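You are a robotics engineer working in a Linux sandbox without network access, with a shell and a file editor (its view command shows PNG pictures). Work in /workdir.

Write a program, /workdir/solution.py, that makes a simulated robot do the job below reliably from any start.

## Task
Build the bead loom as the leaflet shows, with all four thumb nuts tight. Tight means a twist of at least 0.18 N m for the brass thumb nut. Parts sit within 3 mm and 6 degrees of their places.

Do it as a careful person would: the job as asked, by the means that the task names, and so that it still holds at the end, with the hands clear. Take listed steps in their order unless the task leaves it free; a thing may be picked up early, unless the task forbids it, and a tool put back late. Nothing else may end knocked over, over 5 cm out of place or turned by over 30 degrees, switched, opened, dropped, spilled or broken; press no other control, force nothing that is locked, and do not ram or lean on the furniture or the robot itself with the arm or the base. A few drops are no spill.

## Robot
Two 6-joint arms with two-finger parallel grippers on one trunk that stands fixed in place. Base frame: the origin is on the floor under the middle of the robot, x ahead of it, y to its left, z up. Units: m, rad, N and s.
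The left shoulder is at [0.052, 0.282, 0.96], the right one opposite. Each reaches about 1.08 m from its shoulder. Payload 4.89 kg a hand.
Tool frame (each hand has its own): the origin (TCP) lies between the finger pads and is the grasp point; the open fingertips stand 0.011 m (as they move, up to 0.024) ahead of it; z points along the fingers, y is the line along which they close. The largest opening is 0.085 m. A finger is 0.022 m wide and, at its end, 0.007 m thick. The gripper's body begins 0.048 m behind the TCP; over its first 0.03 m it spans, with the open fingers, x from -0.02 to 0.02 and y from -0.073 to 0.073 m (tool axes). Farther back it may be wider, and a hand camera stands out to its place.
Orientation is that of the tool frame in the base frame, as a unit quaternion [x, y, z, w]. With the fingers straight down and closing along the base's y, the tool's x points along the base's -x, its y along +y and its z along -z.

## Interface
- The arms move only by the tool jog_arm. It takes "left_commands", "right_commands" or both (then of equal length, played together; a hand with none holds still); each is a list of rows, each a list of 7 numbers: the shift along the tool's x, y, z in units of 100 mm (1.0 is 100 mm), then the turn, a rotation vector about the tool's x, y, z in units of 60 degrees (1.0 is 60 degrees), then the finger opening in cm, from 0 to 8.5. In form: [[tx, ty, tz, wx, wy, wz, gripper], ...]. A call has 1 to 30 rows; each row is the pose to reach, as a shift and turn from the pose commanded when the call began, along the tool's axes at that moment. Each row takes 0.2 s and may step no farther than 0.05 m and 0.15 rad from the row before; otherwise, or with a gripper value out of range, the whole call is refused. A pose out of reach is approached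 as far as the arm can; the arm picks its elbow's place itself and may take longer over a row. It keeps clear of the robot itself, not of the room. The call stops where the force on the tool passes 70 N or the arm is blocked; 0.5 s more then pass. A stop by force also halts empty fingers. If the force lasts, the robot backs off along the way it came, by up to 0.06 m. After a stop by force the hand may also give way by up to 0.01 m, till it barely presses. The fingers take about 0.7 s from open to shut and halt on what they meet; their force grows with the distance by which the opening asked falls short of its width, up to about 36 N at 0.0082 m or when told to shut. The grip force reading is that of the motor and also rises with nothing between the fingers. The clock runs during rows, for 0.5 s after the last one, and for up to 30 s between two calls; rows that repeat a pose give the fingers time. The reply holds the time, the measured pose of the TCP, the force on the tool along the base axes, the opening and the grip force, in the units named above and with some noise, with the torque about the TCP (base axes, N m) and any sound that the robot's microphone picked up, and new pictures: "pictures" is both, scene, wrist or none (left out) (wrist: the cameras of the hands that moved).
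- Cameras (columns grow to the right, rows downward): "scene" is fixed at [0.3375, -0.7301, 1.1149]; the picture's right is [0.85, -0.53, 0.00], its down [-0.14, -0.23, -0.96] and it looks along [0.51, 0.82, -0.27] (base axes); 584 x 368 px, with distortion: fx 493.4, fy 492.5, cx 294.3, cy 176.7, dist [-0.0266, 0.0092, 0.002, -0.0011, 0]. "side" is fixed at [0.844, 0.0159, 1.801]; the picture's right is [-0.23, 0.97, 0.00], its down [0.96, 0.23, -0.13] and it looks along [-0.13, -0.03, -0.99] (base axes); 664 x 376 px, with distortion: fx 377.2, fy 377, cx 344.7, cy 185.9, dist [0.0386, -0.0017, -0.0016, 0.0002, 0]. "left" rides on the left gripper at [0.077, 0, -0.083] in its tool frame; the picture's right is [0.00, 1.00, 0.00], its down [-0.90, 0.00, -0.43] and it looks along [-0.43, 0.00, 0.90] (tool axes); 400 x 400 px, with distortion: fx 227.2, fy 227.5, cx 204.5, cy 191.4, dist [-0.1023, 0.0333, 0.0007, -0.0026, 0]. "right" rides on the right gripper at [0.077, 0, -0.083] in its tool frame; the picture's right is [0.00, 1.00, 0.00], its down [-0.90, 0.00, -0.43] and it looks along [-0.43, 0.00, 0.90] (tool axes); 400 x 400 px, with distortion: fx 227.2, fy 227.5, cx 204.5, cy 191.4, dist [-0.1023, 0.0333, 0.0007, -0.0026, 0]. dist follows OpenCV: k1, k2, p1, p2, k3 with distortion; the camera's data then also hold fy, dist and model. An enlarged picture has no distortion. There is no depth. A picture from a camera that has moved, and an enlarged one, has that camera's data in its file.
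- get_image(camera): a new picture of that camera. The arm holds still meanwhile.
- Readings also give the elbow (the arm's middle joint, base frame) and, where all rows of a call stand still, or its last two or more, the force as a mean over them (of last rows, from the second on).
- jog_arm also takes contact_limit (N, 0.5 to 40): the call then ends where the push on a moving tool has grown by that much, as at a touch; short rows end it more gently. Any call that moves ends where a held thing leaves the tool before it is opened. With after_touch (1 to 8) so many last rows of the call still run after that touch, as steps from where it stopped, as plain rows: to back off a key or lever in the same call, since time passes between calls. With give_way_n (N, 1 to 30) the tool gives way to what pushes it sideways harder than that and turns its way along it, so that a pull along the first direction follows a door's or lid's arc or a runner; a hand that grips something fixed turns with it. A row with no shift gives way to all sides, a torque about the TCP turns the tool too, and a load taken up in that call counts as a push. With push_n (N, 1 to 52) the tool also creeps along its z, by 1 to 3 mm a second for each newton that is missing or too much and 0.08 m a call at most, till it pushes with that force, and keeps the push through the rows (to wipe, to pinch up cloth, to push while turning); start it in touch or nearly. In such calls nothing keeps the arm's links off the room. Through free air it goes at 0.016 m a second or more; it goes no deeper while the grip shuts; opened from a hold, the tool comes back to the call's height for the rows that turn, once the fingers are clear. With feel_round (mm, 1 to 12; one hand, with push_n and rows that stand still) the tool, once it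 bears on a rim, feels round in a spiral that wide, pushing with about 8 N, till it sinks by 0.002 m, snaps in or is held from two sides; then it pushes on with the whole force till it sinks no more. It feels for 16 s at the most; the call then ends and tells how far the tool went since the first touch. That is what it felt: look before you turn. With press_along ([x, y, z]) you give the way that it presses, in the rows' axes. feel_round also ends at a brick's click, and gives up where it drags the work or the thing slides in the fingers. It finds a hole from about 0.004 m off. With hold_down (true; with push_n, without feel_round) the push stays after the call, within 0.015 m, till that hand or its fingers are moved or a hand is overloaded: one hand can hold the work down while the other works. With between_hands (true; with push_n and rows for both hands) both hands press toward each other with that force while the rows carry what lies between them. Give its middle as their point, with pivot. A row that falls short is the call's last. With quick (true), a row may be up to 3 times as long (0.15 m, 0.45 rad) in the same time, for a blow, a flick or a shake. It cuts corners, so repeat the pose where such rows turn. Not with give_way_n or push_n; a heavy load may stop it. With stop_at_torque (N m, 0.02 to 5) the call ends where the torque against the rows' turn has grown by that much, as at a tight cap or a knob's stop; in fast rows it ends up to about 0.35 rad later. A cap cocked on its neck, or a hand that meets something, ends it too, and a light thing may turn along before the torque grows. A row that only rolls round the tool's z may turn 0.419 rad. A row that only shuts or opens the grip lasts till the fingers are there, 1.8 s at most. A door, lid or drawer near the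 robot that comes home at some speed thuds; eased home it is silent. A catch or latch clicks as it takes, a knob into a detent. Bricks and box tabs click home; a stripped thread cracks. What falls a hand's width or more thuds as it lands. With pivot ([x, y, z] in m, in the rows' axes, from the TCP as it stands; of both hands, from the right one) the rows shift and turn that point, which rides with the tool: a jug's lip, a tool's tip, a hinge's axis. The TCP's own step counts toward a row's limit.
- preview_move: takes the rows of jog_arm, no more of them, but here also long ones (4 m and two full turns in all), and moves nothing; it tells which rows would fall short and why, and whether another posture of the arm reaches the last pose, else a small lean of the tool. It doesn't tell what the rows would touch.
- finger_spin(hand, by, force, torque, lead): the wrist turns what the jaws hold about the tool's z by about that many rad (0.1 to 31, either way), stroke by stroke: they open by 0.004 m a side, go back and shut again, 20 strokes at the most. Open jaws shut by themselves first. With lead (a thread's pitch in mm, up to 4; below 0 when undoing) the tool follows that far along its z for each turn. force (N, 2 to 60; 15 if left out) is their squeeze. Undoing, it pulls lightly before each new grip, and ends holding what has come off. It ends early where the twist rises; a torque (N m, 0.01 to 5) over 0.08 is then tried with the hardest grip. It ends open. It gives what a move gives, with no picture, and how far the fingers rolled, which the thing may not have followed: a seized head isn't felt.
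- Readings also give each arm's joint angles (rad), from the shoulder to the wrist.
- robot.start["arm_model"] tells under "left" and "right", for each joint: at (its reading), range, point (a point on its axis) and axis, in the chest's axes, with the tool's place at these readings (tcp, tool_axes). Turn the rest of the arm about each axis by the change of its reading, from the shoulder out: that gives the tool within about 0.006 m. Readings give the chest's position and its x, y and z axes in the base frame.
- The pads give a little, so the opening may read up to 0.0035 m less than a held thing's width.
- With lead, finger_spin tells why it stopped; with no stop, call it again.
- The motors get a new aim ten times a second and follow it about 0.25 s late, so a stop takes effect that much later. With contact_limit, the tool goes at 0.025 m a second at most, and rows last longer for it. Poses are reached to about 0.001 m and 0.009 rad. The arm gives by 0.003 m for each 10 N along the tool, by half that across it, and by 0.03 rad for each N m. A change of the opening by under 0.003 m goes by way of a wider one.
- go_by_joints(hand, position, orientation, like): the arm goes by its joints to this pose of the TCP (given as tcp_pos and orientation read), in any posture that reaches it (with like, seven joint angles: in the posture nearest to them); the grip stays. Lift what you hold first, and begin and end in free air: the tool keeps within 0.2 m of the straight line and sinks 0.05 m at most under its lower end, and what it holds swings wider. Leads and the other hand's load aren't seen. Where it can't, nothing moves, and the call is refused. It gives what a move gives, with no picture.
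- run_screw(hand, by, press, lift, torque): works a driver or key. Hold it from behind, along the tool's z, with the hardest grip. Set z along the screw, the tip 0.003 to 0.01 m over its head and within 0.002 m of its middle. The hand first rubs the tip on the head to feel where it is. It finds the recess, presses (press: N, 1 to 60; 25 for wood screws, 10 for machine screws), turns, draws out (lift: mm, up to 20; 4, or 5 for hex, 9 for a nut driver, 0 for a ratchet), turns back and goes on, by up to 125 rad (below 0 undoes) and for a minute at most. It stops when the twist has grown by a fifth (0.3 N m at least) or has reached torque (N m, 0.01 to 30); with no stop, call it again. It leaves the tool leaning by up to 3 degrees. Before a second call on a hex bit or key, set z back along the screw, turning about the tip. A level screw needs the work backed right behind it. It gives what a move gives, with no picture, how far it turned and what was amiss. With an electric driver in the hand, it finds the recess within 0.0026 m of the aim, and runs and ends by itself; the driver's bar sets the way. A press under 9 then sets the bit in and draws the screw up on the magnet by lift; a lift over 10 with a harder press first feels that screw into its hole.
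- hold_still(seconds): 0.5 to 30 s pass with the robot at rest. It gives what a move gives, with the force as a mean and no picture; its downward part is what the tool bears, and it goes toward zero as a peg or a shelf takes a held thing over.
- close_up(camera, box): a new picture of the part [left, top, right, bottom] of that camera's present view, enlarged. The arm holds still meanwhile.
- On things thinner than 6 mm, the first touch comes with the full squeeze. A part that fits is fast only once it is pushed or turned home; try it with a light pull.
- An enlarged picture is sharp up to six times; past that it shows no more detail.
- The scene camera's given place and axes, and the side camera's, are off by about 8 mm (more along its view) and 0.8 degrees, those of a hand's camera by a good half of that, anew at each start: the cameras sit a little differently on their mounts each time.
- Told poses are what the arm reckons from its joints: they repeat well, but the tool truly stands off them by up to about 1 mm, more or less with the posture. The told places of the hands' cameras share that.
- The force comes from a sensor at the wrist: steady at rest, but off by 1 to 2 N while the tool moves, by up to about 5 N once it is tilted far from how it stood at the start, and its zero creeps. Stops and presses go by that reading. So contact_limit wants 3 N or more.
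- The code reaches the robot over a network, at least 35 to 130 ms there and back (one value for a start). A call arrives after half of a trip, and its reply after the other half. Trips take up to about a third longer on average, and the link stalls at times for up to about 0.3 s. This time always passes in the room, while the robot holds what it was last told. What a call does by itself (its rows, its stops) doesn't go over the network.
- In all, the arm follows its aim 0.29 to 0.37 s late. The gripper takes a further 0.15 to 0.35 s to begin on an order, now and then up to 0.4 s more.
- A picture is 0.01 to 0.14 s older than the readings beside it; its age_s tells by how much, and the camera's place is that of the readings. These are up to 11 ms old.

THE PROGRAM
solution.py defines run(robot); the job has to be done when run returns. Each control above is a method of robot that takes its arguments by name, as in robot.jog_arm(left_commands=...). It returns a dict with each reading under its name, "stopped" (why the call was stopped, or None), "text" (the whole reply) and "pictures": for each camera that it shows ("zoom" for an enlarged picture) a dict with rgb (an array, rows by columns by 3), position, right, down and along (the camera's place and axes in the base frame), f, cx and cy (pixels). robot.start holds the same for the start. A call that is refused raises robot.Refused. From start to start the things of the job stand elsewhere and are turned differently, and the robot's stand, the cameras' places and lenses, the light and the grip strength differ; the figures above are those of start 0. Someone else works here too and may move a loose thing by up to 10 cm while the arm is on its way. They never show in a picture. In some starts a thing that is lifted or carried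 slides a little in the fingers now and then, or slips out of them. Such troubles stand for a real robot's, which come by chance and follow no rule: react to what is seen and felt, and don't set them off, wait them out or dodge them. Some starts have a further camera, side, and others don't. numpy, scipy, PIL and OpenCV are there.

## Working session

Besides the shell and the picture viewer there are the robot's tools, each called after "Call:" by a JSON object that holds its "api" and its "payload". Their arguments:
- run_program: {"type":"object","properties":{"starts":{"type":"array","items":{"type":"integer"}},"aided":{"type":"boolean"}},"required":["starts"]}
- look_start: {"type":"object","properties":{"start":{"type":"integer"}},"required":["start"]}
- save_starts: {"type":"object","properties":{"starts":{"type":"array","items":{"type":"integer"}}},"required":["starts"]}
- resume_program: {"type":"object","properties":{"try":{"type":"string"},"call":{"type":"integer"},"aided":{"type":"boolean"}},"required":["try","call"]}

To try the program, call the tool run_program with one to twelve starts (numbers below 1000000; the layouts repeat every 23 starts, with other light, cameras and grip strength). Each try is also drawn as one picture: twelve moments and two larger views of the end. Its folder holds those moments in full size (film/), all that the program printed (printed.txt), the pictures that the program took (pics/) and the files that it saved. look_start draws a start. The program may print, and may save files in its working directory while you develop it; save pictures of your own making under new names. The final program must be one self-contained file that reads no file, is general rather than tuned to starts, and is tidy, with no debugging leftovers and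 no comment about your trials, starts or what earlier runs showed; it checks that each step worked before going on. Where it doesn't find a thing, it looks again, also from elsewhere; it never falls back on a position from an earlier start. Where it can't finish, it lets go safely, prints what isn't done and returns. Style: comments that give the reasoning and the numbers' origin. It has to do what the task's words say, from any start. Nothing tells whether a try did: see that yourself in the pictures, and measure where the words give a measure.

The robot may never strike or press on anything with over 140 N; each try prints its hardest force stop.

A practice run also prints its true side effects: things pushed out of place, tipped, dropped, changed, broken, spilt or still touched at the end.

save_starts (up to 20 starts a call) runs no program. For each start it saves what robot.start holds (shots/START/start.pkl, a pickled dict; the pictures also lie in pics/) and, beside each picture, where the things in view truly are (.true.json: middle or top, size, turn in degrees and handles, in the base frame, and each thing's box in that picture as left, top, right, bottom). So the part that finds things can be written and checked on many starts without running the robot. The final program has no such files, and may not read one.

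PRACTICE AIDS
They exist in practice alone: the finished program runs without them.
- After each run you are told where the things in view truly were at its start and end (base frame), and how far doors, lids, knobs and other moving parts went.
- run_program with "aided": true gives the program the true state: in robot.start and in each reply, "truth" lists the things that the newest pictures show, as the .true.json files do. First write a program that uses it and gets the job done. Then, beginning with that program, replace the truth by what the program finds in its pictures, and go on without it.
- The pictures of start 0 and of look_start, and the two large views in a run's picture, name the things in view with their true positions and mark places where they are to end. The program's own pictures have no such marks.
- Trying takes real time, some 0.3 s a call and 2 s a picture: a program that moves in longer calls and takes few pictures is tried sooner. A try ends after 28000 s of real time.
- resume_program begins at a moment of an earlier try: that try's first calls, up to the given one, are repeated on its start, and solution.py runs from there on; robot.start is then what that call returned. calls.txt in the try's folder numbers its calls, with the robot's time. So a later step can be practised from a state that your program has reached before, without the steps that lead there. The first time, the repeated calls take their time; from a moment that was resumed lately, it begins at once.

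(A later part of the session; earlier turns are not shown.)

```bash
cd /workdir; cat src/h_job.py
```

```text
# ---------------------------------------------------------------- the job
# For each half of the board: the point looked at, the camera's distance, its yaw and its slant.
VIEWPOINTS = [((-0.02, 0.36), 0.33, 0.0, 0.35), ((0.0, 0.24), 0.3, 0.8, 0.25), ((-0.02, 0.19), 0.33, 0.0, 0.35),
              ((-0.02, 0.02), 0.33, 0.0, 0.35), ((0.0, 0.1), 0.3, -1.0, 0.3)]
TABLE_HEIGHTS = np.arange(0.69, 0.82, 0.015)
ZOOM = {NUT: 0.04, ROLLER: 0.07, COIL: 0.07, DISH: 0.085}  # radius of the enlarged picture of a part
SEATED = 2.3 * MM  # half of the 5 mm by which a rail stands high when it hangs on the studs' shoulders
PITCH, NUT_WIDTH = 1 * MM, GRASPS[NUT][0] * MM
STROKE = 5.7  # rad: the last joint's travel from +2.85 to -2.85
TIGHT, AMPLE = 0.19, 0.3  # N m: what is asked for plus the sensor's noise, and what is aimed at
PATIENCE = 24  # steps without a further part fitted, before the job is given up; turning a nut over takes 6


class Job:
    def __init__(self, robot):
        readings = dict(robot.start)
        self.robot, self.arms = robot, [Arm(robot, readings, name) for name in ("left", "right")]
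        self.site, self.surveys, self.tight = None, 0, set()
        self.held = {}  # for each arm that holds a part, its transfer

    # ------------------------------------------------------------ looking
    def find_bench(self):
        """Find the board roughly in the first pictures, then survey it and fit it with the cameras' mounts."""
        hands = [arm.hand for arm in self.arms]
        views = [View(picture, None, hands) for picture in self.robot.start["pictures"].values()]
        board = find_board(views, TABLE_HEIGHTS)
        for bearing, arm in itertools.product((0.0, 0.6, 1.2), self.arms):
            yaw = bearing * np.sign(arm.shoulder[1])
            tool = arm.viewpoint(at_height(spin(Z, yaw) @ shift(0.75), 0.75)[:3, 3], 0.55, yaw, 0.5)
            if board is None and tool is not None:
                self.make_way(arm)
                arm.move(tool)
                views.append(arm.look())
                board = find_board(views, TABLE_HEIGHTS)
        if board is None:
            raise Trouble("the board was not found")
        self.mind_wall(board.frame)
        views = self.survey(board.frame)
        board = find_board(views, TABLE_HEIGHTS) or board
        frames = []
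        for arm in self.arms:
            if own := [view for view in views if view.camera is arm.camera]:
                fit(board, own, FREE * [3, 3, 3, 0, 0, 0.5], (20, 16, 10, 5, 3), pads=arm.pads)
                arm.camera.learn_felt(own)
                frames.append(board.frame)
        if board.support < 0.4:
            raise Trouble("the board's edges were not found")
        self.site = Site(Bench(pose(np.mean(frames, axis=0)[:3, 3], board.frame[:3, :3])), self.arms)
        self.mind_wall(self.site.bench.frame)
        return views

    def mind_wall(self, board):
        for arm in self.arms:
            arm.wall = board @ WALL

    def survey(self, board):
        """Pictures of the whole board. Each survey looks from other angles, in case of glare or a hidden part."""
        twist = (0, 0.35, -0.35)[self.surveys % 3]
        self.surveys += 1
        views = []
        for side in (1, -1):
            arm = max(self.arms, key=lambda arm: arm.posture(board @ shift(0, 0.3 * side, 0.15) @ DOWN)[0])
            self.make_way(arm)
            for (x, y), distance, yaw, slant in VIEWPOINTS:
                tool = arm.viewpoint(apply(board, (x, y * side, 0)), distance,
                                     heading(board[:, 0]) + side * (yaw + twist), slant + abs(twist) / 3)
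                if tool is not None:
                    arm.move(self.raised(arm), tool)
                    views.append(arm.look())
        return views

    def take_stock(self):
        """Find the base and every part that is not yet in the loom, looking again while some are missing."""
        views = self.survey(self.site.bench.frame) if self.site else self.find_bench()
        site = self.site
        for attempt in range(3):
            if attempt:
                views += self.survey(site.bench.frame)
            if self.find_base(views) and self.find_parts(views):
                return
        if site.base is None:
            raise Trouble("the base was not found")

    def find_parts(self, views):
        """Find the loose parts, first as they usually lie and then in any pose. True if none is missing."""
        site = self.site
        for index in self.open_places(self.next_shape):  # a part that slips out over its place can drop into it
            if self.sits_in(index, views) > 0.45:
                site.fill(index)
        counts = {shape: len(self.open_places(shape)) for shape in (SIDE, DISH, RAIL, ROLLER, COIL, NUT)}
        counts, site.loose = {shape: count for shape, count in counts.items() if count}, []
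        for shape, count in counts.items():
            site.loose += site.bench.search(shape, count, views, [site.loom, *site.loose])
        for shape, count in counts.items():
            found = [part for part in site.loose if part.shape is shape]
            weakest = min(found + [Thing(shape, None)] * (count - len(found)), key=lambda part: part.support)
            if weakest.support < (0.6 if shape is self.next_shape else 0.35):  # the one in hand is the one that falls
                others = [part for part in site.loose if part is not weakest]
                part = site.bench.rummage(shape, views, [*site.pieces, *others])
                if part and part.support > weakest.support + 0.1:
                    site.loose = [*others, part]
        return len(site.loose) == sum(counts.values())

    def find_base(self, views):
        """Try the loom, as far as it is built, where it last stood and wherever the pictures suggest."""
        site, trials = self.site, []
        starts = [guess.frame for _, guess in site.bench.guesses(BASE, 3, views, [])]
        if site.base is not None:  # it looks the same when turned half round, but its places are numbered
            last = site.base.frame
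            starts = [last, *(frame @ spin(Z, np.pi * (frame[:3, 0] @ last[:3, 0] < 0)) for frame in starts)]
        for frame, reach in itertools.product(starts, (6, 18)):
            trials.append(Thing(make_loom(site.filled), frame))
            fit(trials[-1], views, 2 * LEVEL, (reach, 4))
            fit(trials[-1], views, LEVEL / 2, (5, 1.5, 1, 0.6))
        best = max(trials, key=lambda trial: trial.support)
        if best.support > 0.45:
            site.base = Thing(BASE, best.frame, best.support)
        return best.support > 0.45

    def refit_loom(self, views, others=()):
        """Follow the loom, which is light and shifts by a mm or two as it is worked on. Returns the support."""
        loom = self.site.loom
        fit(loom, views, LEVEL / 2, (5, 1.5, 1, 0.6), [*others, *self.site.loose])
        if loom.support > 0.4:
            self.site.base.frame = loom.frame
        return loom.support

    @property
    def next_shape(self):
        return next((place.shape for index, place in enumerate(PLACES) if index not in self.site.filled), NUT)

    def open_places(self, shape):
        return [index for index, place in enumerate(PLACES) if place.shape is shape and index not in self.site.filled]

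    def sits_in(self, index, views):
        """How well, from 0 to 1, the pictures show a part in this place; a nut may stand anywhere on its stud."""
        site, shape = self.site, PLACES[index].shape
        part, others = Thing(shape, site.slot(index)), [site.loom]
        freedom = np.array([2, 2, 4 if shape is NUT else 1.5, 0, 0, 20]) * MM
        fit(part, views, freedom, (3, 1.5, 1, 0.6), others)
        return part.support * np.sqrt(stands_out(part, views, others))

    # ------------------------------------------------------------ moving
    def raised(self, arm, tool=None):
        """A tool pose, or the present one, raised to travel height with whatever the arm holds."""
        tool, held = arm.aim if tool is None else tool, self.held.get(arm)
        if self.site is None:
            return tool
        return self.site.raised(tool, *((held.part.shape, held.grip) if held else ()))

    def travel(self, arm, goal, opening=None):
        self.make_way(arm)
        arm.move(self.raised(arm), self.raised(arm, goal), goal, opening=opening)

    def send_home(self, arm):
        if gap(arm.aim, arm.home)[0] > 0.01:
            arm.move(self.raised(arm), arm.home)

    def make_way(self, arm):
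        self.send_home(self.arms[arm is self.arms[0]])

    def check_hold(self, arm):
        held = self.held[arm]
        if abs(arm.width - held.grip.width) > 2.5 * MM:
            raise Trouble(f"the {held.part.shape.name} is not between the fingers")

    def take(self, transfer, pick):
        """Feel the last way to a part and grip it."""
        arm, part, grip = transfer[:3]
        self.site.tried.append(grip)
        if arm.feel(pick, 4 * MM) > 2.5 * MM:
            raise Trouble(f"the fingers touched something on their way to the {part.shape.name}")
        if abs(arm.grip(0) - grip.width) > 2.5 * MM:
            arm.grip(grip.opening)
            raise Trouble(f"the fingers did not close squarely on the {part.shape.name}")
        x, _, z = (inverse(pick) @ arm.tool)[:3, 3]  # the pads centre the part only along the closing axis
        self.held[arm] = transfer._replace(grip=grip._replace(frame=grip.frame @ shift(x, 0, z)))

    def sight(self, arm, part):
        """Look at a part from where the hand stands above it. Returns the pose that it is seen at."""
        site, shape = self.site, part.shape
        view = arm.look(part.position, ZOOM[shape]) if shape in ZOOM else arm.look()
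        others = [thing for thing in site.things(part) if thing not in site.bench.fixed]
        seen = site.bench.refine(part, [view], others)
        if seen.support < 0.55 and shape is not BASE:
            fallen = site.bench.refine(part, [view], others, fallen=True)
            seen = fallen if fallen.support > seen.support + 0.2 else seen
        if shape is NUT and seen.support > 0.35 and wrong_way_round(seen, view):
            seen = site.bench.refine(Thing(NUT, seen.frame @ shift(z=4 * MM) @ spin(X, np.pi)), [view], others)
        if seen.support < 0.35:
            raise Trouble(f"the {shape.name} is not where it was expected")
        return seen.frame

    def approach(self, transfer):
        """Look at a part from just above and come as near as is safe at speed.

        Returns the motion that corrects the plan, or None if the part lies too differently for that.
        """
        arm, part, grip, pick, _ = transfer
        depth = (part.summit - apply(pick, fingertip(grip.opening) * Z)[2]) / -pick[2, 2]
        near = max(depth + 5 * MM, self.site.standoff(pick, grip.opening))
        self.travel(arm, pick @ shift(z=-max(depth + 20 * MM, near)), grip.opening)
        expected, part.frame = part.frame, self.sight(arm, part)
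        change = motion(part.shape, expected, part.frame)
        distance, angle = gap(expected, change @ expected)
        leaning = all(abs(np.sin(tilt(frame))) > 0.1 for frame in (expected, part.frame))
        if part.shape is NUT and leaning and angle < 0.4:
            change, angle = pose(part.position - expected[:3, 3]), 0  # its lean is hard to see, and matters little
        if distance > 6 * MM or angle > 0.1 or abs(tilt(expected) - tilt(part.frame)) > 0.4:
            return None
        arm.move(change @ pick @ shift(z=-near))
        return change

    def fetch(self, transfer):
        """Take a part and lift it clear. False if it lies otherwise than planned for."""
        if (change := self.approach(transfer)) is None:
            return False
        self.take(transfer, change @ transfer.pick)
        transfer.arm.move(shift(z=12 * MM) @ transfer.arm.aim, step=0.008)  # slowly, off its pegs or out of its cradle
        self.check_hold(transfer.arm)
        return True

    def nudge(self, transfer):
        """Slide a part out of a tight corner under the shut fingertips, which press on it with about 7 N."""
        arm, _, grip, pick, drop = transfer
        if (change := self.approach(transfer)) is not None:
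            self.site.tried.append(grip)
            arm.feel(shift(z=-8 * MM) @ change @ pick, 1.5 * MM)
            pressed = shift(z=-2 * MM) @ arm.aim
            arm.move(pressed, drop @ inverse(pick) @ pressed, step=0.004)
            self.let_go(arm)
            self.take_stock()

    def see_held(self, arm, view, others=()):
        """Where a held part is: as it was gripped, unless the picture shows that it slid or swung between the pads."""
        held, trials = self.held[arm], []
        firm = (2, 0.7, 0.3, 0, 2, 8), (3, 1.5, 1, 0.6)  # freedom in mm and mrad along the tool's axes, and reaches
        loose = (8, 0.7, 8, 0, 150, 8), (10, 4, 2, 1, 0.6)
        for freedom, reaches in (firm, loose):
            part = Thing(held.part.shape, arm.tool @ inverse(held.grip.frame))
            fit(part, [view], np.kron(np.eye(2), arm.tool[:3, :3]) * freedom * MM, reaches, others)
            trials.append(part)
        part = trials[bool(trials[1].support > trials[0].support + 0.12)]
        if part.support < 0.4:
            raise Trouble(f"the {part.shape.name} has shifted in the fingers")
        return part

    def let_go(self, arm):
        """Open a little, draw the fingers back along themselves and rise to travel height."""
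        self.held.pop(arm, None)
        if arm.opening < arm.width - 2 * MM:
            arm.grip(min(arm.width + RELEASE, OPEN))
        clear = arm.aim @ shift(z=-0.025)
        arm.move(clear, self.raised(arm, clear))

    def set_down(self, arm, drop):
        """Put what an arm holds on a level spot."""
        _, part, grip, _, _ = self.held[arm]
        if part.shape is BASE:  # it hangs by one stud, so it is kept low all the way
            arm.move(at_height(drop, arm.aim[2, 3]), step=0.02)
        else:
            self.travel(arm, self.raised(arm, drop))
        if arm.feel(shift(z=6 * MM) @ drop, 5 * MM) < MM:
            arm.feel(shift(z=-4 * MM) @ drop, 2 * MM)
        self.let_go(arm)
        frame = drop @ inverse(grip.frame)
        part.frame = pose(frame[:3, 3], tidy_axes(part.shape, frame[:3, :3]))
        part.frame = self.sight(arm, part)

    def relocate(self, transfer):
        if self.fetch(transfer):
            self.set_down(transfer.arm, transfer.drop)
            self.site.tried.clear()

    def stand_up(self, giving, taking, index):
        """Pass a side that lies flat from one hand to the other, then fit it or set it down upright."""
        if not self.fetch(giving):
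            return
        giver, taker, site = giving.arm, taking.arm, self.site
        self.travel(giver, giving.drop)
        taker.move(taking.pick @ shift(z=-0.12), taking.pick @ shift(z=-0.045), opening=taking.grip.opening)
        side = self.see_held(giver, taker.look(others=[giver.hand]))
        pick = side.frame @ taking.grip.frame
        taker.move(pick @ shift(z=-0.03))
        self.take(taking, pick)
        del self.held[giver]
        giver.grip(giving.grip.opening)
        giver.move(giver.aim @ shift(z=-0.06))
        self.send_home(giver)
        self.check_hold(taker)
        drop = site.plan_drop(taking, [site.slot(index)])
        if drop is None:
            self.put_aside(taker)
        else:
            self.insert(taking._replace(drop=drop), index)

    def put_aside(self, arm):
        """Set down a held part on a free spot nearby, or else where it was taken from."""
        held = self.held[arm]
        arm.move(*([] if held.part.shape is BASE else [self.raised(arm)]), step=0.015)
        drop = self.site.plan_drop(held, self.site.free_spots(held.part, arm.aim[:3, 3], roll=roll_of(held.grip)))
        self.set_down(arm, held.pick if drop is None else drop)

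    # ------------------------------------------------------------ fitting
    def align(self, arm, on_base):
        """The tool pose that brings the held part to this pose on the base.

        The part and the loom are measured in one picture, so that the camera's and the arm's errors cancel.
        """
        site = self.site
        self.check_hold(arm)
        view = close = arm.look()
        if self.held[arm].part.shape is NUT:
            close = arm.look(apply(arm.tool, 0.02 * Z), ZOOM[NUT])
        part = self.see_held(arm, close)
        if self.refit_loom([view], [part]) < 0.4:
            raise Trouble("the loom is not where it was expected")
        return motion(part.shape, part.frame, site.base.frame @ on_base) @ arm.tool

    def wiggle(self, arm, radius):
        """Circle with a light push, rocking a little, so that holes find their studs and pins their notches."""
        swings = [(min(1, k / 6, (18 - k) / 2), 0.9 * k) for k in range(1, 19)]
        poses = [shift(size * radius * np.cos(phase), size * radius * np.sin(phase)) @ arm.aim
                 @ spin(arm.aim[2, :3], 8 * size * radius * np.sin(phase / 2.5)) for size, phase in swings]
        arm.play(poses, push_n=4, press_along=[float(-value) for value in arm.aim[2, :3]])

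    def seat(self, arm, drop, entry):
        """Lower the held part into its place, slowly wherever it may meet something. True once it is seated."""
        def height():
            return arm.tool[2, 3] - drop[2, 3]

        stages = [(-4 * MM, 1.5 * MM)]
        if entry > 25 * MM:  # the studs' tips and their shoulders 11 mm below come first, then a free stretch
            stages = [(entry - 19 * MM, 2 * MM), (5 * MM, 5 * MM), *stages]
        arm.move(shift(z=entry + 4 * MM) @ drop)
        for radius in (0, 1.5 * MM, 2.8 * MM):
            if radius:
                self.wiggle(arm, radius)
            for level, step in stages:
                if height() > max(level + MM, SEATED) and arm.feel(shift(z=level) @ drop, step) > 0.8 * MM:
                    break
            self.check_hold(arm)
            if height() < SEATED:
                return True
        return False

    def insert(self, transfer, index):
        """Bring the held part over its place, line it up, seat it, let go and see that it is there."""
        arm, part, grip, _, drop = transfer
        site, place = self.site, PLACES[index]
        on_base = inverse(site.base.frame) @ drop @ inverse(grip.frame)
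        for _ in range(3):
            self.travel(arm, self.raised(arm, drop))
            drop = self.align(arm, on_base)
            if self.seat(arm, drop, place.entry):
                break
            arm.move(self.raised(arm), step=0.015)
        else:
            raise Trouble(f"the {part.shape.name} does not go into its place")
        self.let_go(arm)
        site.loose.remove(part)
        views = [arm.look()]
        self.refit_loom(views, [Thing(part.shape, site.slot(index))])
        if self.sits_in(index, views) < 0.25:
            raise Trouble(f"the {part.shape.name} is not seen in its place")
        site.fill(index)

    # ------------------------------------------------------------ nuts
    def start_nut(self, transfer, index):
        """Set the held nut on its stud's tip and screw it on."""
        arm, part, _, _, drop = transfer
        site, entry = self.site, PLACES[index].entry
        # Seen from 28 mm over the stud, the nut does not hide the stud's tip from the camera.
        self.travel(arm, shift(z=entry + 28 * MM) @ arm.rolled(drop, STROKE / 2))
        drop = self.align(arm, PLACES[index].frame)
        if angle_between(drop[:3, 2], -Z) > 0.06:
            raise Trouble("the nut has tilted in the fingers")
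        arm.move(shift(z=entry + 4 * MM) @ drop)
        arm.feel(shift(z=entry - 5 * MM) @ drop, 1 * MM)
        self.check_hold(arm)
        height = arm.tool[2, 3] - drop[2, 3]
        if not entry - 3.5 * MM < height < entry + 2.5 * MM:  # upside down, it slides on without catching the thread
            raise Trouble("the nut does not sit on its stud's tip")
        del self.held[arm]
        site.loose.remove(part)
        site.fill(index)
        self.screw(arm, index, height)

    def resume_nut(self, index):
        """Take hold of a nut that is on its stud but not yet tight, and screw it on."""
        arm = max(self.arms, key=lambda arm: arm.posture(self.nut_tool(arm, index, 0))[0])
        self.travel(arm, self.nut_tool(arm, index, 0.035))
        height = self.nut_height(arm, index)
        arm.grip(grips(NUT)[0].opening)
        if arm.feel(self.nut_tool(arm, index, height), 3 * MM) > 2.5 * MM:
            raise Trouble("the fingers touched something on their way to the nut")
        self.screw(arm, index, height)

    def nut_tool(self, arm, index, height):
        """The tool pose on a nut this high above its seat, with the whole stroke of the last joint before it."""
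        return arm.rolled(pose(self.site.slot(index)[:3, 3] + height * Z) @ grips(NUT)[0].frame, STROKE / 2)

    def nut_height(self, arm, index):
        """How high above its seat a nut stands, as the shut fingertips feel it. The bare stud is 7 mm lower."""
        site = self.site
        self.refit_loom([arm.look()])
        touch = at_height(self.nut_tool(arm, index, 0), site.slot(index)[2, 3] + NUT.high[2] + fingertip(0))
        arm.grip(0)
        arm.move(shift(z=11 * MM) @ touch)
        arm.feel(shift(z=-5 * MM) @ touch, 1.5 * MM)
        height = arm.tool[2, 3] - touch[2, 3]
        arm.move(shift(z=8 * MM) @ arm.aim)
        if height < -3.5 * MM:
            site.unfill(index)
            raise Trouble("there is no nut on the stud")
        return height

    def stroke(self, arm, index, angle, step, sink, opening, **options):
        """Grip the nut and turn it clockwise about its stud, sinking with it. True if a twist ended the stroke."""
        axis = pose(self.site.slot(index)[:3, 3])
        poses = [shift(z=-sink * t) @ axis @ spin(Z, -angle * t) @ inverse(axis) @ arm.aim
                 for t in np.linspace(0, 1, int(angle / step) + 2)]
        stopped = arm.play(poses, opening, **options)
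        if abs(arm.width - NUT_WIDTH) > 2.5 * MM:
            self.site.unfill(index)
            raise Trouble("the nut came off its stud")
        if stopped and "torque" not in stopped:
            raise Trouble(f"the {arm.name} arm was stopped ({stopped})")
        return bool(stopped)

    def tighten(self, arm, index):
        """Turn a nut on in small steps with the full grip, and read the twist after each. True if it is tight.

        A stop by torque would not do, as the hand then comes back a little and the nut with it. A weak grip slips
        over the knurl before the twist is ample, and gives its best once in 7 steps, from one rib to the next.
        """
        zero, twists = arm.read("torque")[2], [0]
        while twists[-1] < AMPLE and len(twists) < 22:
            self.stroke(arm, index, 0.08, TURN_STEP, 0, 0)  # on a seated nut, a step adds up to 0.1 N m
            twists.append(arm.read("torque")[2] - zero)
        return twists[-1] >= AMPLE or max(twists[:-7]) > TIGHT

    def screw(self, arm, index, height):
        """Run a nut down stroke by stroke, from this height above its seat, and tighten it."""
        lead, down = PITCH * STROKE / (2 * np.pi), height < 1.5 * MM
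        for count in range(15):  # 7 mm of thread take 8 strokes
            if down:
                if self.tighten(arm, index):
                    break
                down = False
            else:
                # The first stroke also presses the nut onto the thread, and is no pure roll, so its rows are short.
                # With half the full grip, the pads slip before the delay of the stop can overtighten the nut.
                step, sink = (ROLL_STEP, lead) if count else (TURN_STEP, lead + MM)
                sink = np.clip(height, 0, sink)
                down = self.stroke(arm, index, STROKE, step, sink, NUT_WIDTH - 4.5 * MM, stop_at_torque=0.12)
                height -= sink
            start, back = self.nut_tool(arm, index, height), STROKE / 2 - arm.posture(arm.aim)[1]
            rolls = [start @ spin(Z, angle) for angle in np.linspace(back, 0, int(abs(back) / ROLL_STEP) + 2)]
            arm.play([arm.aim, *rolls], NUT_WIDTH + 9 * MM)
        else:
            raise Trouble("the nut does not get tight")
        self.let_go(arm)
        if self.nut_height(arm, index) > 3 * MM:
            raise Trouble("the nut is not down on the rail")
        self.tight.add(index)

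    # ------------------------------------------------------------ the steps
    def step(self):
        """Do the next thing that the leaflet calls for, or what has to be done to make it possible."""
        site = self.site
        for index in site.filled:
            if PLACES[index].shape is NUT and index not in self.tight:
                return self.resume_nut(index)
        if not site.filled and site.loose and (stand := site.best_stand()) is not None:
            return self.move_base(stand)
        return self.fit_part(self.next_shape)

    def fit_part(self, shape):
        """Fit a part of this shape, or else bring one, or what crowds it, into a better position."""
        site = self.site
        # The place that is hardest to reach goes first, while there is a choice of parts.
        index = min(self.open_places(shape),
                    key=lambda index: max(arm.posture(pose(site.slot(index)[:3, 3]) @ DOWN)[0] for arm in self.arms))
        strays = [part for part in site.loose if part.room([Thing(LOOM_ROOM, site.base.frame)]) < 0]
        parts = [part for part in strays or site.loose if part.shape is shape]  # what lies on the loom goes first
        best = NO_PLAN
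        for part in parts:
            best = min(best, site.plan_fitting(part, index, best[0]), key=lambda plan: plan[0])
        if transfer := best[1]:
            if self.fetch(transfer):
                (self.start_nut if shape is NUT else self.insert)(transfer, index)
            return None
        for part in parts:
            overturned = tilt(part.frame) > {SIDE: 2.4, NUT: 2}.get(shape, 1)
            if shape is SIDE and tilt(part.frame) > 1 and (transfers := site.plan_hand_over(part)):
                return self.stand_up(*transfers, index)
            if transfer := site.plan_turning(part) if overturned else site.plan_parking(part, index):
                return self.relocate(transfer)
        return self.clear_away(strays or parts, f"no {shape.name} was found that can be taken")

    def clear_away(self, parts, complaint, reserved=()):
        """Move one of these parts to a free spot by whatever grip there is room for, or else its neighbour,
        or else slide one of them."""
        site = self.site
        margins = [Thing(make_margin(part.shape), part.frame) for part in parts]
        neighbours = [part for part in site.loose if part not in parts and part.room(margins) < 5 * MM]
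        for part in parts + neighbours:
            transfer = site.plan_parking(part, reserved=reserved) if part in neighbours or reserved else None
            if transfer := transfer or site.plan_rescue(part, reserved):
                return self.relocate(transfer)
        for part in parts + neighbours:
            if transfer := site.plan_nudge(part):
                return self.nudge(transfer)
        raise Trouble(complaint)

    def move_base(self, stand):
        """Clear the way for the base, one part at a time, then bring it within reach."""
        site = self.site
        blockers = site.blockers(stand)
        if not blockers and (transfer := site.plan(site.base, stand)[1]):
            return self.relocate(transfer)
        return self.clear_away(blockers, "the base cannot be brought within reach", site.sweep(stand))

    def free_hands(self):
        """Get both hands clear of the work, the empty one first, setting down safely what they hold."""
        self.held = {arm: held for arm, held in self.held.items() if arm.grip(0) > 3 * MM}
        for arm in sorted(self.arms, key=lambda arm: arm in self.held):
            if arm in self.held:
                self.put_aside(arm)
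            elif gap(arm.aim, arm.home)[0] > 0.01:
                self.let_go(arm)
            self.send_home(arm)

    def attempt(self, *actions):
        """Run some actions in turn. False if one of them ran into trouble."""
        try:
            for action in actions:
                action()
        except Trouble as trouble:
            print(f"Trouble: {trouble}.")
            return False
        return True

    def left_to_do(self):
        filled = self.site.filled if self.site else ()
        return [f"{place.shape.name} not {'tight' if index in filled else 'fitted'}"
                for index, place in enumerate(PLACES) if index not in (self.tight if place.shape is NUT else filled)]


def run(robot):
    job, steps, in_order = Job(robot), Counter(), False
    while (undone := job.left_to_do()) and steps[len(undone)] < PATIENCE:
        steps[len(undone)] += 1
        in_order = job.attempt(job.step) if in_order else job.attempt(job.free_hands, job.take_stock, job.step)
    for _ in range(3):
        if job.attempt(job.free_hands):
            break
    print("Not done: " + ", ".join(undone) + "." if undone else "The loom is built and all four nuts are tight.")
```

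```bash
cd /workdir; cat src/g_plan.py
```

```text
# ---------------------------------------------------------------- planning
# How a part is gripped from above, in mm: its width between the pads, then the choices, the preferred one
# first: the openings, the offsets along its length, and how far the fingertips reach below its middle.
GRASPS = {
    DISH: (56, (75, 67), (0, 15, -15, 28, -28), (6, 3)),
    SIDE: (16, (40, 27), (0, 12, -12, 25, -25), (0, -10)),
    RAIL: (16, (36, 27), (0, 12, -12, 25, -25), (2.5,)),
    ROLLER: (21.6, (40, 32), (0, 8, -8), (7,)),
    COIL: (12.8, (32, 24), (0, 8, -8), (5, 3.5)),
    NUT: (25.6, (42, 35), (0,), (2, -1)),
}
LYING_SIDE = (50, (66, 58), (45, -45, 60, -60), (4, -3.5))  # off its middle, which the other hand needs
HAND_LEANS = (0, 0.15, -0.15, 0.3, -0.3, 0.45, -0.45, 0.65, -0.65)
STEEPEST = 0.95  # rad of lean; the arm's wrist then comes down to 6 cm above the TCP
RELEASE = 10 * MM  # how much the fingers open to let go
TRAVEL = 97 * MM  # above the felt: 8 mm over a nut on the finished loom
NO_PLAN = (np.inf, None)

# A cost, the tool's pose on the part, the part's width there, and the opening to approach with.
Grip = namedtuple("Grip", "cost frame width opening")
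# An arm's tool poses for taking a part and for setting it down.
Transfer = namedtuple("Transfer", "arm part grip pick drop")


def by_cost(options):
    return sorted(options, key=lambda option: option[0])


def make_grips(spots, width, openings, lean):
    """Grips with the fingertips at (cost, frame) spots. A lean about the closing axis gains reach or room."""
    return [Grip(cost + 0.3 * rank + 1.5 * abs(lean), spot @ spin(Y, lean) @ DOWN @ shift(z=-fingertip(width * MM)),
                 width * MM, opening * MM) for cost, spot in spots for rank, opening in enumerate(openings)]


def face_grips(shape, face, width, openings, offsets, depths, leans):
    """Grips from the side of a part that the z axis of `face` points to."""
    found, underside = [], -apply(inverse(face), shape.corners)[:, 2].min() / MM
    for lean in leans:
        # A corner of the 22 mm wide fingers dips as they lean; it stays 1.5 mm above the part's underside.
        levels = dict.fromkeys(min(depth, underside - 1.5 - 11 * abs(np.sin(lean))) for depth in depths)
        spots = [(0.01 * abs(offset) + 0.4 * rank, face @ shift(offset * MM, 0, -depth * MM))
                 for offset in offsets for rank, depth in enumerate(levels)]
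        found += make_grips(spots, width, openings, lean)
    return found


@lru_cache(maxsize=None)
def grips(shape):
    """The ways to hold an upright part, the best first."""
    if shape is BASE:  # by a stud, with the pads facing the middle, so that they bear its weight squarely
        spots = [(0, shift(x * MM, y * MM, 38 * MM) @ spin(Z, heading((x, y)) + np.pi / 2 + flip))
                 for (x, y), flip in itertools.product(STUDS, (0, np.pi))]
        return by_cost(grip for lean in HAND_LEANS for grip in make_grips(spots, 6, (30,), lean))
    return by_cost(face_grips(shape, np.eye(4), *GRASPS[shape], HAND_LEANS))


@lru_cache(maxsize=None)
def awkward_grips(shape, depth=8):
    """Ways to take a part out of a tight corner, whichever way up: narrow, shallow and anywhere along it."""
    found, round_bar = [], shape in (ROLLER, COIL)
    offsets = np.unique(np.linspace(-1, 1, 9) * (24 if round_bar else max(0, shape.high[0] / MM - 13)))
    for roll in (0,) if round_bar else np.arange(4) * np.pi / 2:
        _, width, height = np.ptp(apply(spin(X, roll), shape.corners), axis=0) / MM
        found += face_grips(shape, spin(X, roll), width, (width + 11, width + 6), offsets,
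                            (2 if round_bar else depth - height / 2,), (0, 0.3, -0.3, 0.6, -0.6))
    return found


@lru_cache(maxsize=None)
def likenesses(shape):
    """The turns that leave a part looking the same."""
    count = {NUT: 24, BASE: 1}.get(shape, 2)
    rolls = np.linspace(-0.75, 0.75, 7) if shape in (ROLLER, COIL) else (0,)
    return [spin(Z, 2 * np.pi * k / count) @ spin(X, roll) for k in range(count) for roll in rolls]


def motion(shape, old, new):
    """The motion that takes a part from one pose to another, without a turn about an axis that it is round about."""
    axis = {NUT: 2, ROLLER: 0, COIL: 0}.get(shape)
    if axis is None:
        return new @ inverse(old)
    before, after = old[:3, axis], new[:3, axis]
    return pose(new[:3, 3], turn_between(before, after * np.sign(before @ after))) @ pose(-old[:3, 3])


def tilt(frame):
    return angle_between(frame[:3, 2], Z)


def roll_of(grip):
    """The roll about its length that puts a part with the face up that a grip holds it from."""
    return np.arctan2(*-grip.frame[1:3, 2])


class Site:
    """What is known of the work place, and the plans that follow from it."""

    def __init__(self, bench, arms):
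        self.bench, self.arms = bench, arms
        self.base, self.filled, self.loose = None, (), []
        self.tried = []  # the grips used since a part was last fitted or moved as planned

    @property
    def loom(self):
        return Thing(make_loom(self.filled), self.base.frame)

    @property
    def pieces(self):
        return [self.base, *(Thing(PLACES[index].shape, self.slot(index)) for index in self.filled)]

    def slot(self, index):
        return self.base.frame @ PLACES[index].frame

    def fill(self, index):
        self.filled, self.tried = (*self.filled, index), []

    def unfill(self, index):
        self.filled = tuple(other for other in self.filled if other != index)

    def things(self, without=None):
        """All that is in the way, but for one part."""
        loom = [] if without is self.base else [self.loom]
        return [*self.bench.fixed, *loom, *(part for part in self.loose if part is not without)]

    def raised(self, tool, shape=None, grip=None):
        """The tool pose raised, where needed, until the hand and a held part are at travel height."""
        boxes = np.concatenate([make_hand(width).solids for width in (0, 50)])
        lowest = tool[2, 3] + np.min(boxes * tool[2, :3], axis=1).sum(axis=1).min()
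        if shape is not None:
            lowest = min(lowest, apply(tool @ inverse(grip.frame), shape.corners)[:, 2].min())
        height = max([self.bench.frame[2, 3] + TRAVEL, *(part.summit + 8 * MM for part in self.loose)])
        return shift(z=max(0, height - lowest)) @ tool

    def standoff(self, pick, opening):
        """How far back along the fingers the open hand is clear of everything by 4 mm, as is its way down to there."""
        hand, things = make_hand(round(opening / MM)), self.things()
        for back in np.arange(5, 150, 4) * MM:
            poses = (shift(z=rise * MM) @ pick @ shift(z=-back) for rise in (0, 10, 20, 40))
            if all(Thing(hand, tool).room(things, 5 * MM) > 4 * MM for tool in poses):
                break
        return back

    def ranked(self, choices):
        """Grips by cost, with those that resemble a failed one put back, so that attempts differ."""
        def doubt(grip):
            return sum(0.4 * (grip.opening == other.opening) + 0.4 * (gap(grip.frame, other.frame)[0] < 5 * MM)
                       for other in self.tried if other.width == grip.width)

        return by_cost(grip._replace(cost=grip.cost + doubt(grip)) for grip in choices)

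    def best_tool(self, arm, part, frame, grip, opening, bound=np.inf):
        """Cost and pose of the best way for an arm to have this grip on a part that stands at `frame`."""
        shape, options = part.shape, []
        for likeness in likenesses(shape):
            tool = frame @ likeness @ grip.frame
            lean = angle_between(tool[:3, 2], -Z)
            if lean > STEEPEST:
                continue
            lifted = self.raised(tool, *(() if shape is BASE else (shape, grip)))
            spare = arm.spare(tool, lifted, self.raised(tool @ shift(z=-0.035)))  # the last: drawn back from the part
            if spare > 2 * MM:
                options.append((2 * lean ** 2 + max(0, 0.6 - spare / 0.02) + 0.1 * abs(arm.posture(tool)[1]), tool))
        best, others = (bound, None), self.things(without=part)
        for cost, tool in by_cost(options):
            if cost >= best[0]:
                break
            shut, opened = (Thing(make_hand(round(width / MM)), tool) for width in (grip.width, opening))
            # Shut fingers reach lower, and may come nearer: that touch is from above, where it is felt in time.
            if shut.room(others, 2 * MM) > 1.4 * MM:
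                room = opened.room([*others, Thing(shape, tool @ inverse(grip.frame))], 4 * MM)
                cost += 1 - room / (4 * MM)
                if room > 1.4 * MM and cost < best[0]:
                    best = (cost, tool)
        return best if best[1] is not None else NO_PLAN

    def plan(self, part, goal, bound=np.inf, upright=False):
        """Cost and details of the best transfer of a part to a goal, if there is one that costs less than `bound`."""
        best = (bound, None)
        for grip, arm in itertools.product(self.ranked(grips(part.shape)), self.arms):
            left = best[0] - grip.cost
            if left <= 0:
                break
            if upright and angle_between(grip.frame[:3, 2], -Z) > 0.01:
                continue
            cost, pick = self.best_tool(arm, part, part.frame, grip, grip.opening, left)
            if pick is not None:
                more, drop = self.best_tool(arm, part, goal, grip, grip.width + RELEASE, left - cost)
                if drop is not None:
                    best = (grip.cost + cost + more, Transfer(arm, part, grip, pick, drop))
        return best if best[1] is not None else NO_PLAN

    def plan_fitting(self, part, index, bound=np.inf):
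        """A nut is screwed on by rolling the tool, so it must lie flat and be held along its axis."""
        if tilt(part.frame) > (0.1 if part.shape is NUT else 0.6):
            return NO_PLAN
        return self.plan(part, self.slot(index), bound, upright=part.shape is NUT)

    def free_spots(self, part, near, reserved=(), roll=0.0):
        """Level places on the felt or on the table beside it with room for the fingers round a part, nearest first."""
        shape, bench, stance = part.shape, self.bench, spin(X, roll)
        others = [thing for thing in (*self.things(without=part), *reserved) if thing not in (bench.board, bench.table)]
        others += [Thing(make_margin(other.shape), other.frame) for other in self.loose if other is not part]
        crowd = cKDTree(np.concatenate([apply(thing.frame, thing.shape.skin)[:, :2] for thing in others]))
        # The fingers need 22 mm at the middle of its long sides, or all round a nut; 10 mm do elsewhere.
        probes = np.unique(np.round(apply(stance, shape.skin) * [1, 1, 0], 3), axis=0)
        needed = np.where(np.abs(probes[:, 0]) < 25 * MM, 22 * MM, 10 * MM)
        turns = [spin(Z, k * np.pi / 2) for k in range(4 if abs(np.sin(roll)) > 0.1 else 1 if shape is NUT else 2)]
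        cells = itertools.product(np.arange(-0.14, 0.11, 0.01), np.arange(-0.5, 0.51, 0.02), turns)
        frames = [bench.frame @ shift(x, y) @ yaw for x, y, yaw in cells]
        for frame in sorted(frames, key=lambda frame: np.linalg.norm(frame[:3, 3] - near)):
            outline = apply(frame @ stance, shape.corners + 8 * MM * np.sign(shape.corners))
            ground = bench.ground(np.vstack([outline, apply(frame @ stance, make_margin(shape).corners)]))
            if (ground[:len(outline)] == ground.max()).all() and bench.on_table(outline).all():
                if (crowd.query(apply(frame, probes)[:, :2], distance_upper_bound=0.03)[0] > needed).all():
                    yield at_height(frame @ stance, ground[0] - apply(stance, shape.corners)[:, 2].min())

    def takes(self, part, frame, choices):
        """Costs and transfers, as yet without a drop, for the grips by which a part at this pose can be taken."""
        for grip, arm in itertools.product(self.ranked(choices), self.arms):
            cost, pick = self.best_tool(arm, part, frame, grip, grip.opening)
            if pick is not None:
                yield grip.cost + cost, Transfer(arm, part, grip, pick, None)

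    def plan_parking(self, part, index=None, reserved=()):
        """A transfer to a free spot; with `index`, to one from which the part can then go into that place."""
        take = next(self.takes(part, part.frame, grips(part.shape)), None)
        for spot in self.free_spots(part, part.position, reserved) if take else ():
            if index is not None:
                actual, part.frame = part.frame, spot
                onward = self.plan_fitting(part, index, bound=3)[1]
                part.frame = actual
                if onward is None:
                    continue
            if transfer := self.plan(part, spot, bound=max(4, take[0] + 2))[1]:
                return transfer
        return None

    def plan_rescue(self, part, reserved=()):
        """A transfer by any grip at all to a free spot nearer to the robot, from which a proper grip can follow."""
        near = part.position - 0.08 * self.bench.frame[:3, 0]
        for _, transfer in by_cost(self.takes(part, part.frame, awkward_grips(part.shape)))[:10]:
            spots = self.free_spots(part, near, reserved, roll_of(transfer.grip))
            if (drop := self.plan_drop(transfer, spots)) is not None:
                return transfer._replace(drop=drop)
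        return None

    def plan_turning(self, part):
        """A transfer that rolls a part which has fallen the wrong way up toward upright."""
        if part.shape is NUT:
            # From its back on to its rim, the hand leaning 0.92 rad one way and then 0.65 rad the other. The
            # fingertips reach 4.4 mm past its axis: enough to hold the low wheel, yet clear of the ground at the end.
            choices = face_grips(NUT, spin(X, np.pi), *GRASPS[NUT][:2], offsets=(-4.4,), depths=(5,), leans=(0.92,))
        else:
            # It is let go on one edge, tilted by 0.8 rad, which is well past the 0.5 rad at which a rail tips over.
            choices = awkward_grips(part.shape, depth=5)
        for _, transfer in by_cost(self.takes(part, part.frame, choices))[:10]:
            if part.shape is NUT:
                spots = (shift(z=MM) @ spot for spot in self.free_spots(part, part.position, roll=np.pi / 2)
                         if any(self.takes(part, spot, grips(NUT))))
            else:
                roll = abs(roll_of(transfer.grip)) - 0.8
                spots = (shift(z=4 * MM) @ spot for spot in self.free_spots(part, part.position, roll=roll))
            if (drop := self.plan_drop(transfer, spots)) is not None:
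                return transfer._replace(drop=drop)
        return None

    def plan_nudge(self, part):
        """A transfer that slides a part, under the shut fingertips, to where there is room to grip it."""
        shape, others = part.shape, self.things(without=part)
        top = at_height(pose(part.position, tidy_axes(ROLLER, part.frame[:3, :3])), part.top(part.position[None])[0])
        touches = []
        for lean, yaw in itertools.product(HAND_LEANS, np.arange(4) * np.pi / 2):
            spot = inverse(part.frame) @ top @ shift(z=(3 + 11 * abs(lean)) * MM) @ spin(Z, yaw)
            touches += make_grips([(0, spot)], 0, (0,), lean)
        ways = [X, -X] + [Y, -Y] * (shape is not SIDE or tilt(part.frame) > 1)  # a standing side would tip over
        squeeze = min(part.room(others), 0) - 1.5 * MM
        for length, way in itertools.product((15, 30, 50, 80), ways):
            steps = [pose(unit(top[:3, :3] @ way * [1, 1, 0]) * step * MM) for step in range(5, length + 1, 5)]
            path = [Thing(shape, step @ part.frame) for step in steps]
            if (self.bench.on_table(path[-1].position) and all(moved.room(others) > squeeze for moved in path)
                    and any(self.takes(part, path[-1].frame, awkward_grips(shape)))):
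                for _, transfer in by_cost(self.takes(part, part.frame, touches)):
                    drop = steps[-1] @ transfer.pick
                    if transfer.arm.spare(drop) > 2 * MM and Thing(make_hand(0), drop).room(others) > 2 * MM:
                        return transfer._replace(drop=drop)
        return None

    def plan_drop(self, held, goals):
        """The tool pose that sets down a held part at the first of the goals that its arm and grip allow."""
        for goal in goals:
            drop = self.best_tool(held.arm, held.part, goal, held.grip, held.grip.width + RELEASE)[1]
            if drop is not None:
                return drop
        return None

    def plan_hand_over(self, part):
        """For a side that lies flat: the giver's transfer to a pose in the air, and the taker's from there.

        No single hand can stand it up: the one that spans its height has a finger under it when it is upright.
        So it is rolled by 45 degrees, and the two hands meet on it, each leaning toward its own shoulder.
        """
        best, upright = NO_PLAN, grips(SIDE)[0]
        meetings = [(apply(self.bench.frame, (-0.1, y, 0.14)), aside, flip) for y in np.arange(-0.3, 0.31, 0.1)
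                    for aside in (0, 0.35, -0.35) for flip in likenesses(SIDE)]
        choices = [grip for flip in likenesses(SIDE)
                   for grip in face_grips(SIDE, spin(X, -np.pi / 2) @ flip, *LYING_SIDE, leans=(0,))]
        for (giver, taker), first in itertools.product((self.arms, self.arms[::-1]), self.ranked(choices)):
            cost, pick = self.best_tool(giver, part, part.frame, first, first.opening)
            for point, aside, flip in meetings if first.cost + cost < best[0] else ():
                # The taker grips 20 mm to the other side of the middle, which leaves 25 mm between the hands.
                second = upright._replace(frame=shift(-0.02 * np.sign(first.frame[0, 3])) @ flip @ upright.frame)
                toward = turn(aside * Z) @ unit(np.cross(Z, point)) * np.sign(taker.shoulder[1])
                top, face = unit(Z + toward), unit(Z - toward)
                meeting = pose(point, np.column_stack([np.cross(face, top), face, top]))
                give, take = meeting @ first.frame, meeting @ second.frame
                blind = take[:3, 0] @ (give - take)[:3, 3] > 0  # the giver's hand is before the taker's camera
                total = (first.cost + cost + abs(point[1]) + 0.5 * abs(aside) + 0.3 * blind
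                         + 0.2 * (abs(giver.posture(give)[1]) + abs(taker.posture(take)[1])))
                if total < best[0] and min(giver.spare(give), taker.spare(take)) > 0.01:
                    giving, taking = Transfer(giver, part, first, pick, give), Transfer(taker, part, second, take, None)
                    best = (total, (giving, taking))
        return best[1]

    def sweep(self, goal):
        """The room that the base takes on its way to a goal."""
        start, yaw = self.base.frame, turn_vector(goal @ inverse(self.base.frame))[2]
        return [Thing(BASE, pose((1 - t) * start[:3, 3] + t * goal[:3, 3], turn(t * yaw * Z) @ start[:3, :3]))
                for t in (1, 0.5, 0.1)]

    def blockers(self, goal):
        sweep = self.sweep(goal)
        return [part for part in self.loose if part.room(sweep) < 10 * MM]

    def best_stand(self):
        """Where the base should stand, so that for each part one arm reaches both it and the far studs from above.

        The studs take a side with the TCP 143 mm over the felt; the racks leave room from y = -22 to 34 mm.
        """
        def shortfall(arm, point):
            return max(0, 0.6 - arm.posture(pose(point) @ DOWN)[0] / 0.01)

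        def strain(frame):
            rows = [apply(frame, (0, y * MM, 0.143)) for y in (-40, 40)]
            at_loom = np.array([max(shortfall(arm, row) for row in rows) for arm in self.arms])
            return 0.5 * (at_parts + at_loom).min(axis=1).sum()

        at_parts = np.array([[shortfall(arm, part.position + 0.12 * Z) for arm in self.arms] for part in self.loose])
        along = np.sign(self.base.frame[:3, 0] @ self.bench.frame[:3, 1]) * np.pi / 2
        best = (strain(self.base.frame), None)
        for x, y in itertools.product(np.arange(-0.105, 0.07, 0.01), np.arange(-0.022, 0.035, 0.014)):
            goal = self.bench.frame @ shift(x, y) @ spin(Z, along)
            cost = 1 + strain(goal) + 3 * gap(self.base.frame, goal)[0] + 5 * abs(y)
            if cost < best[0]:
                best = min(best, (cost + 0.4 * len(self.blockers(goal)), goal), key=lambda option: option[0])
        return best[1]
```

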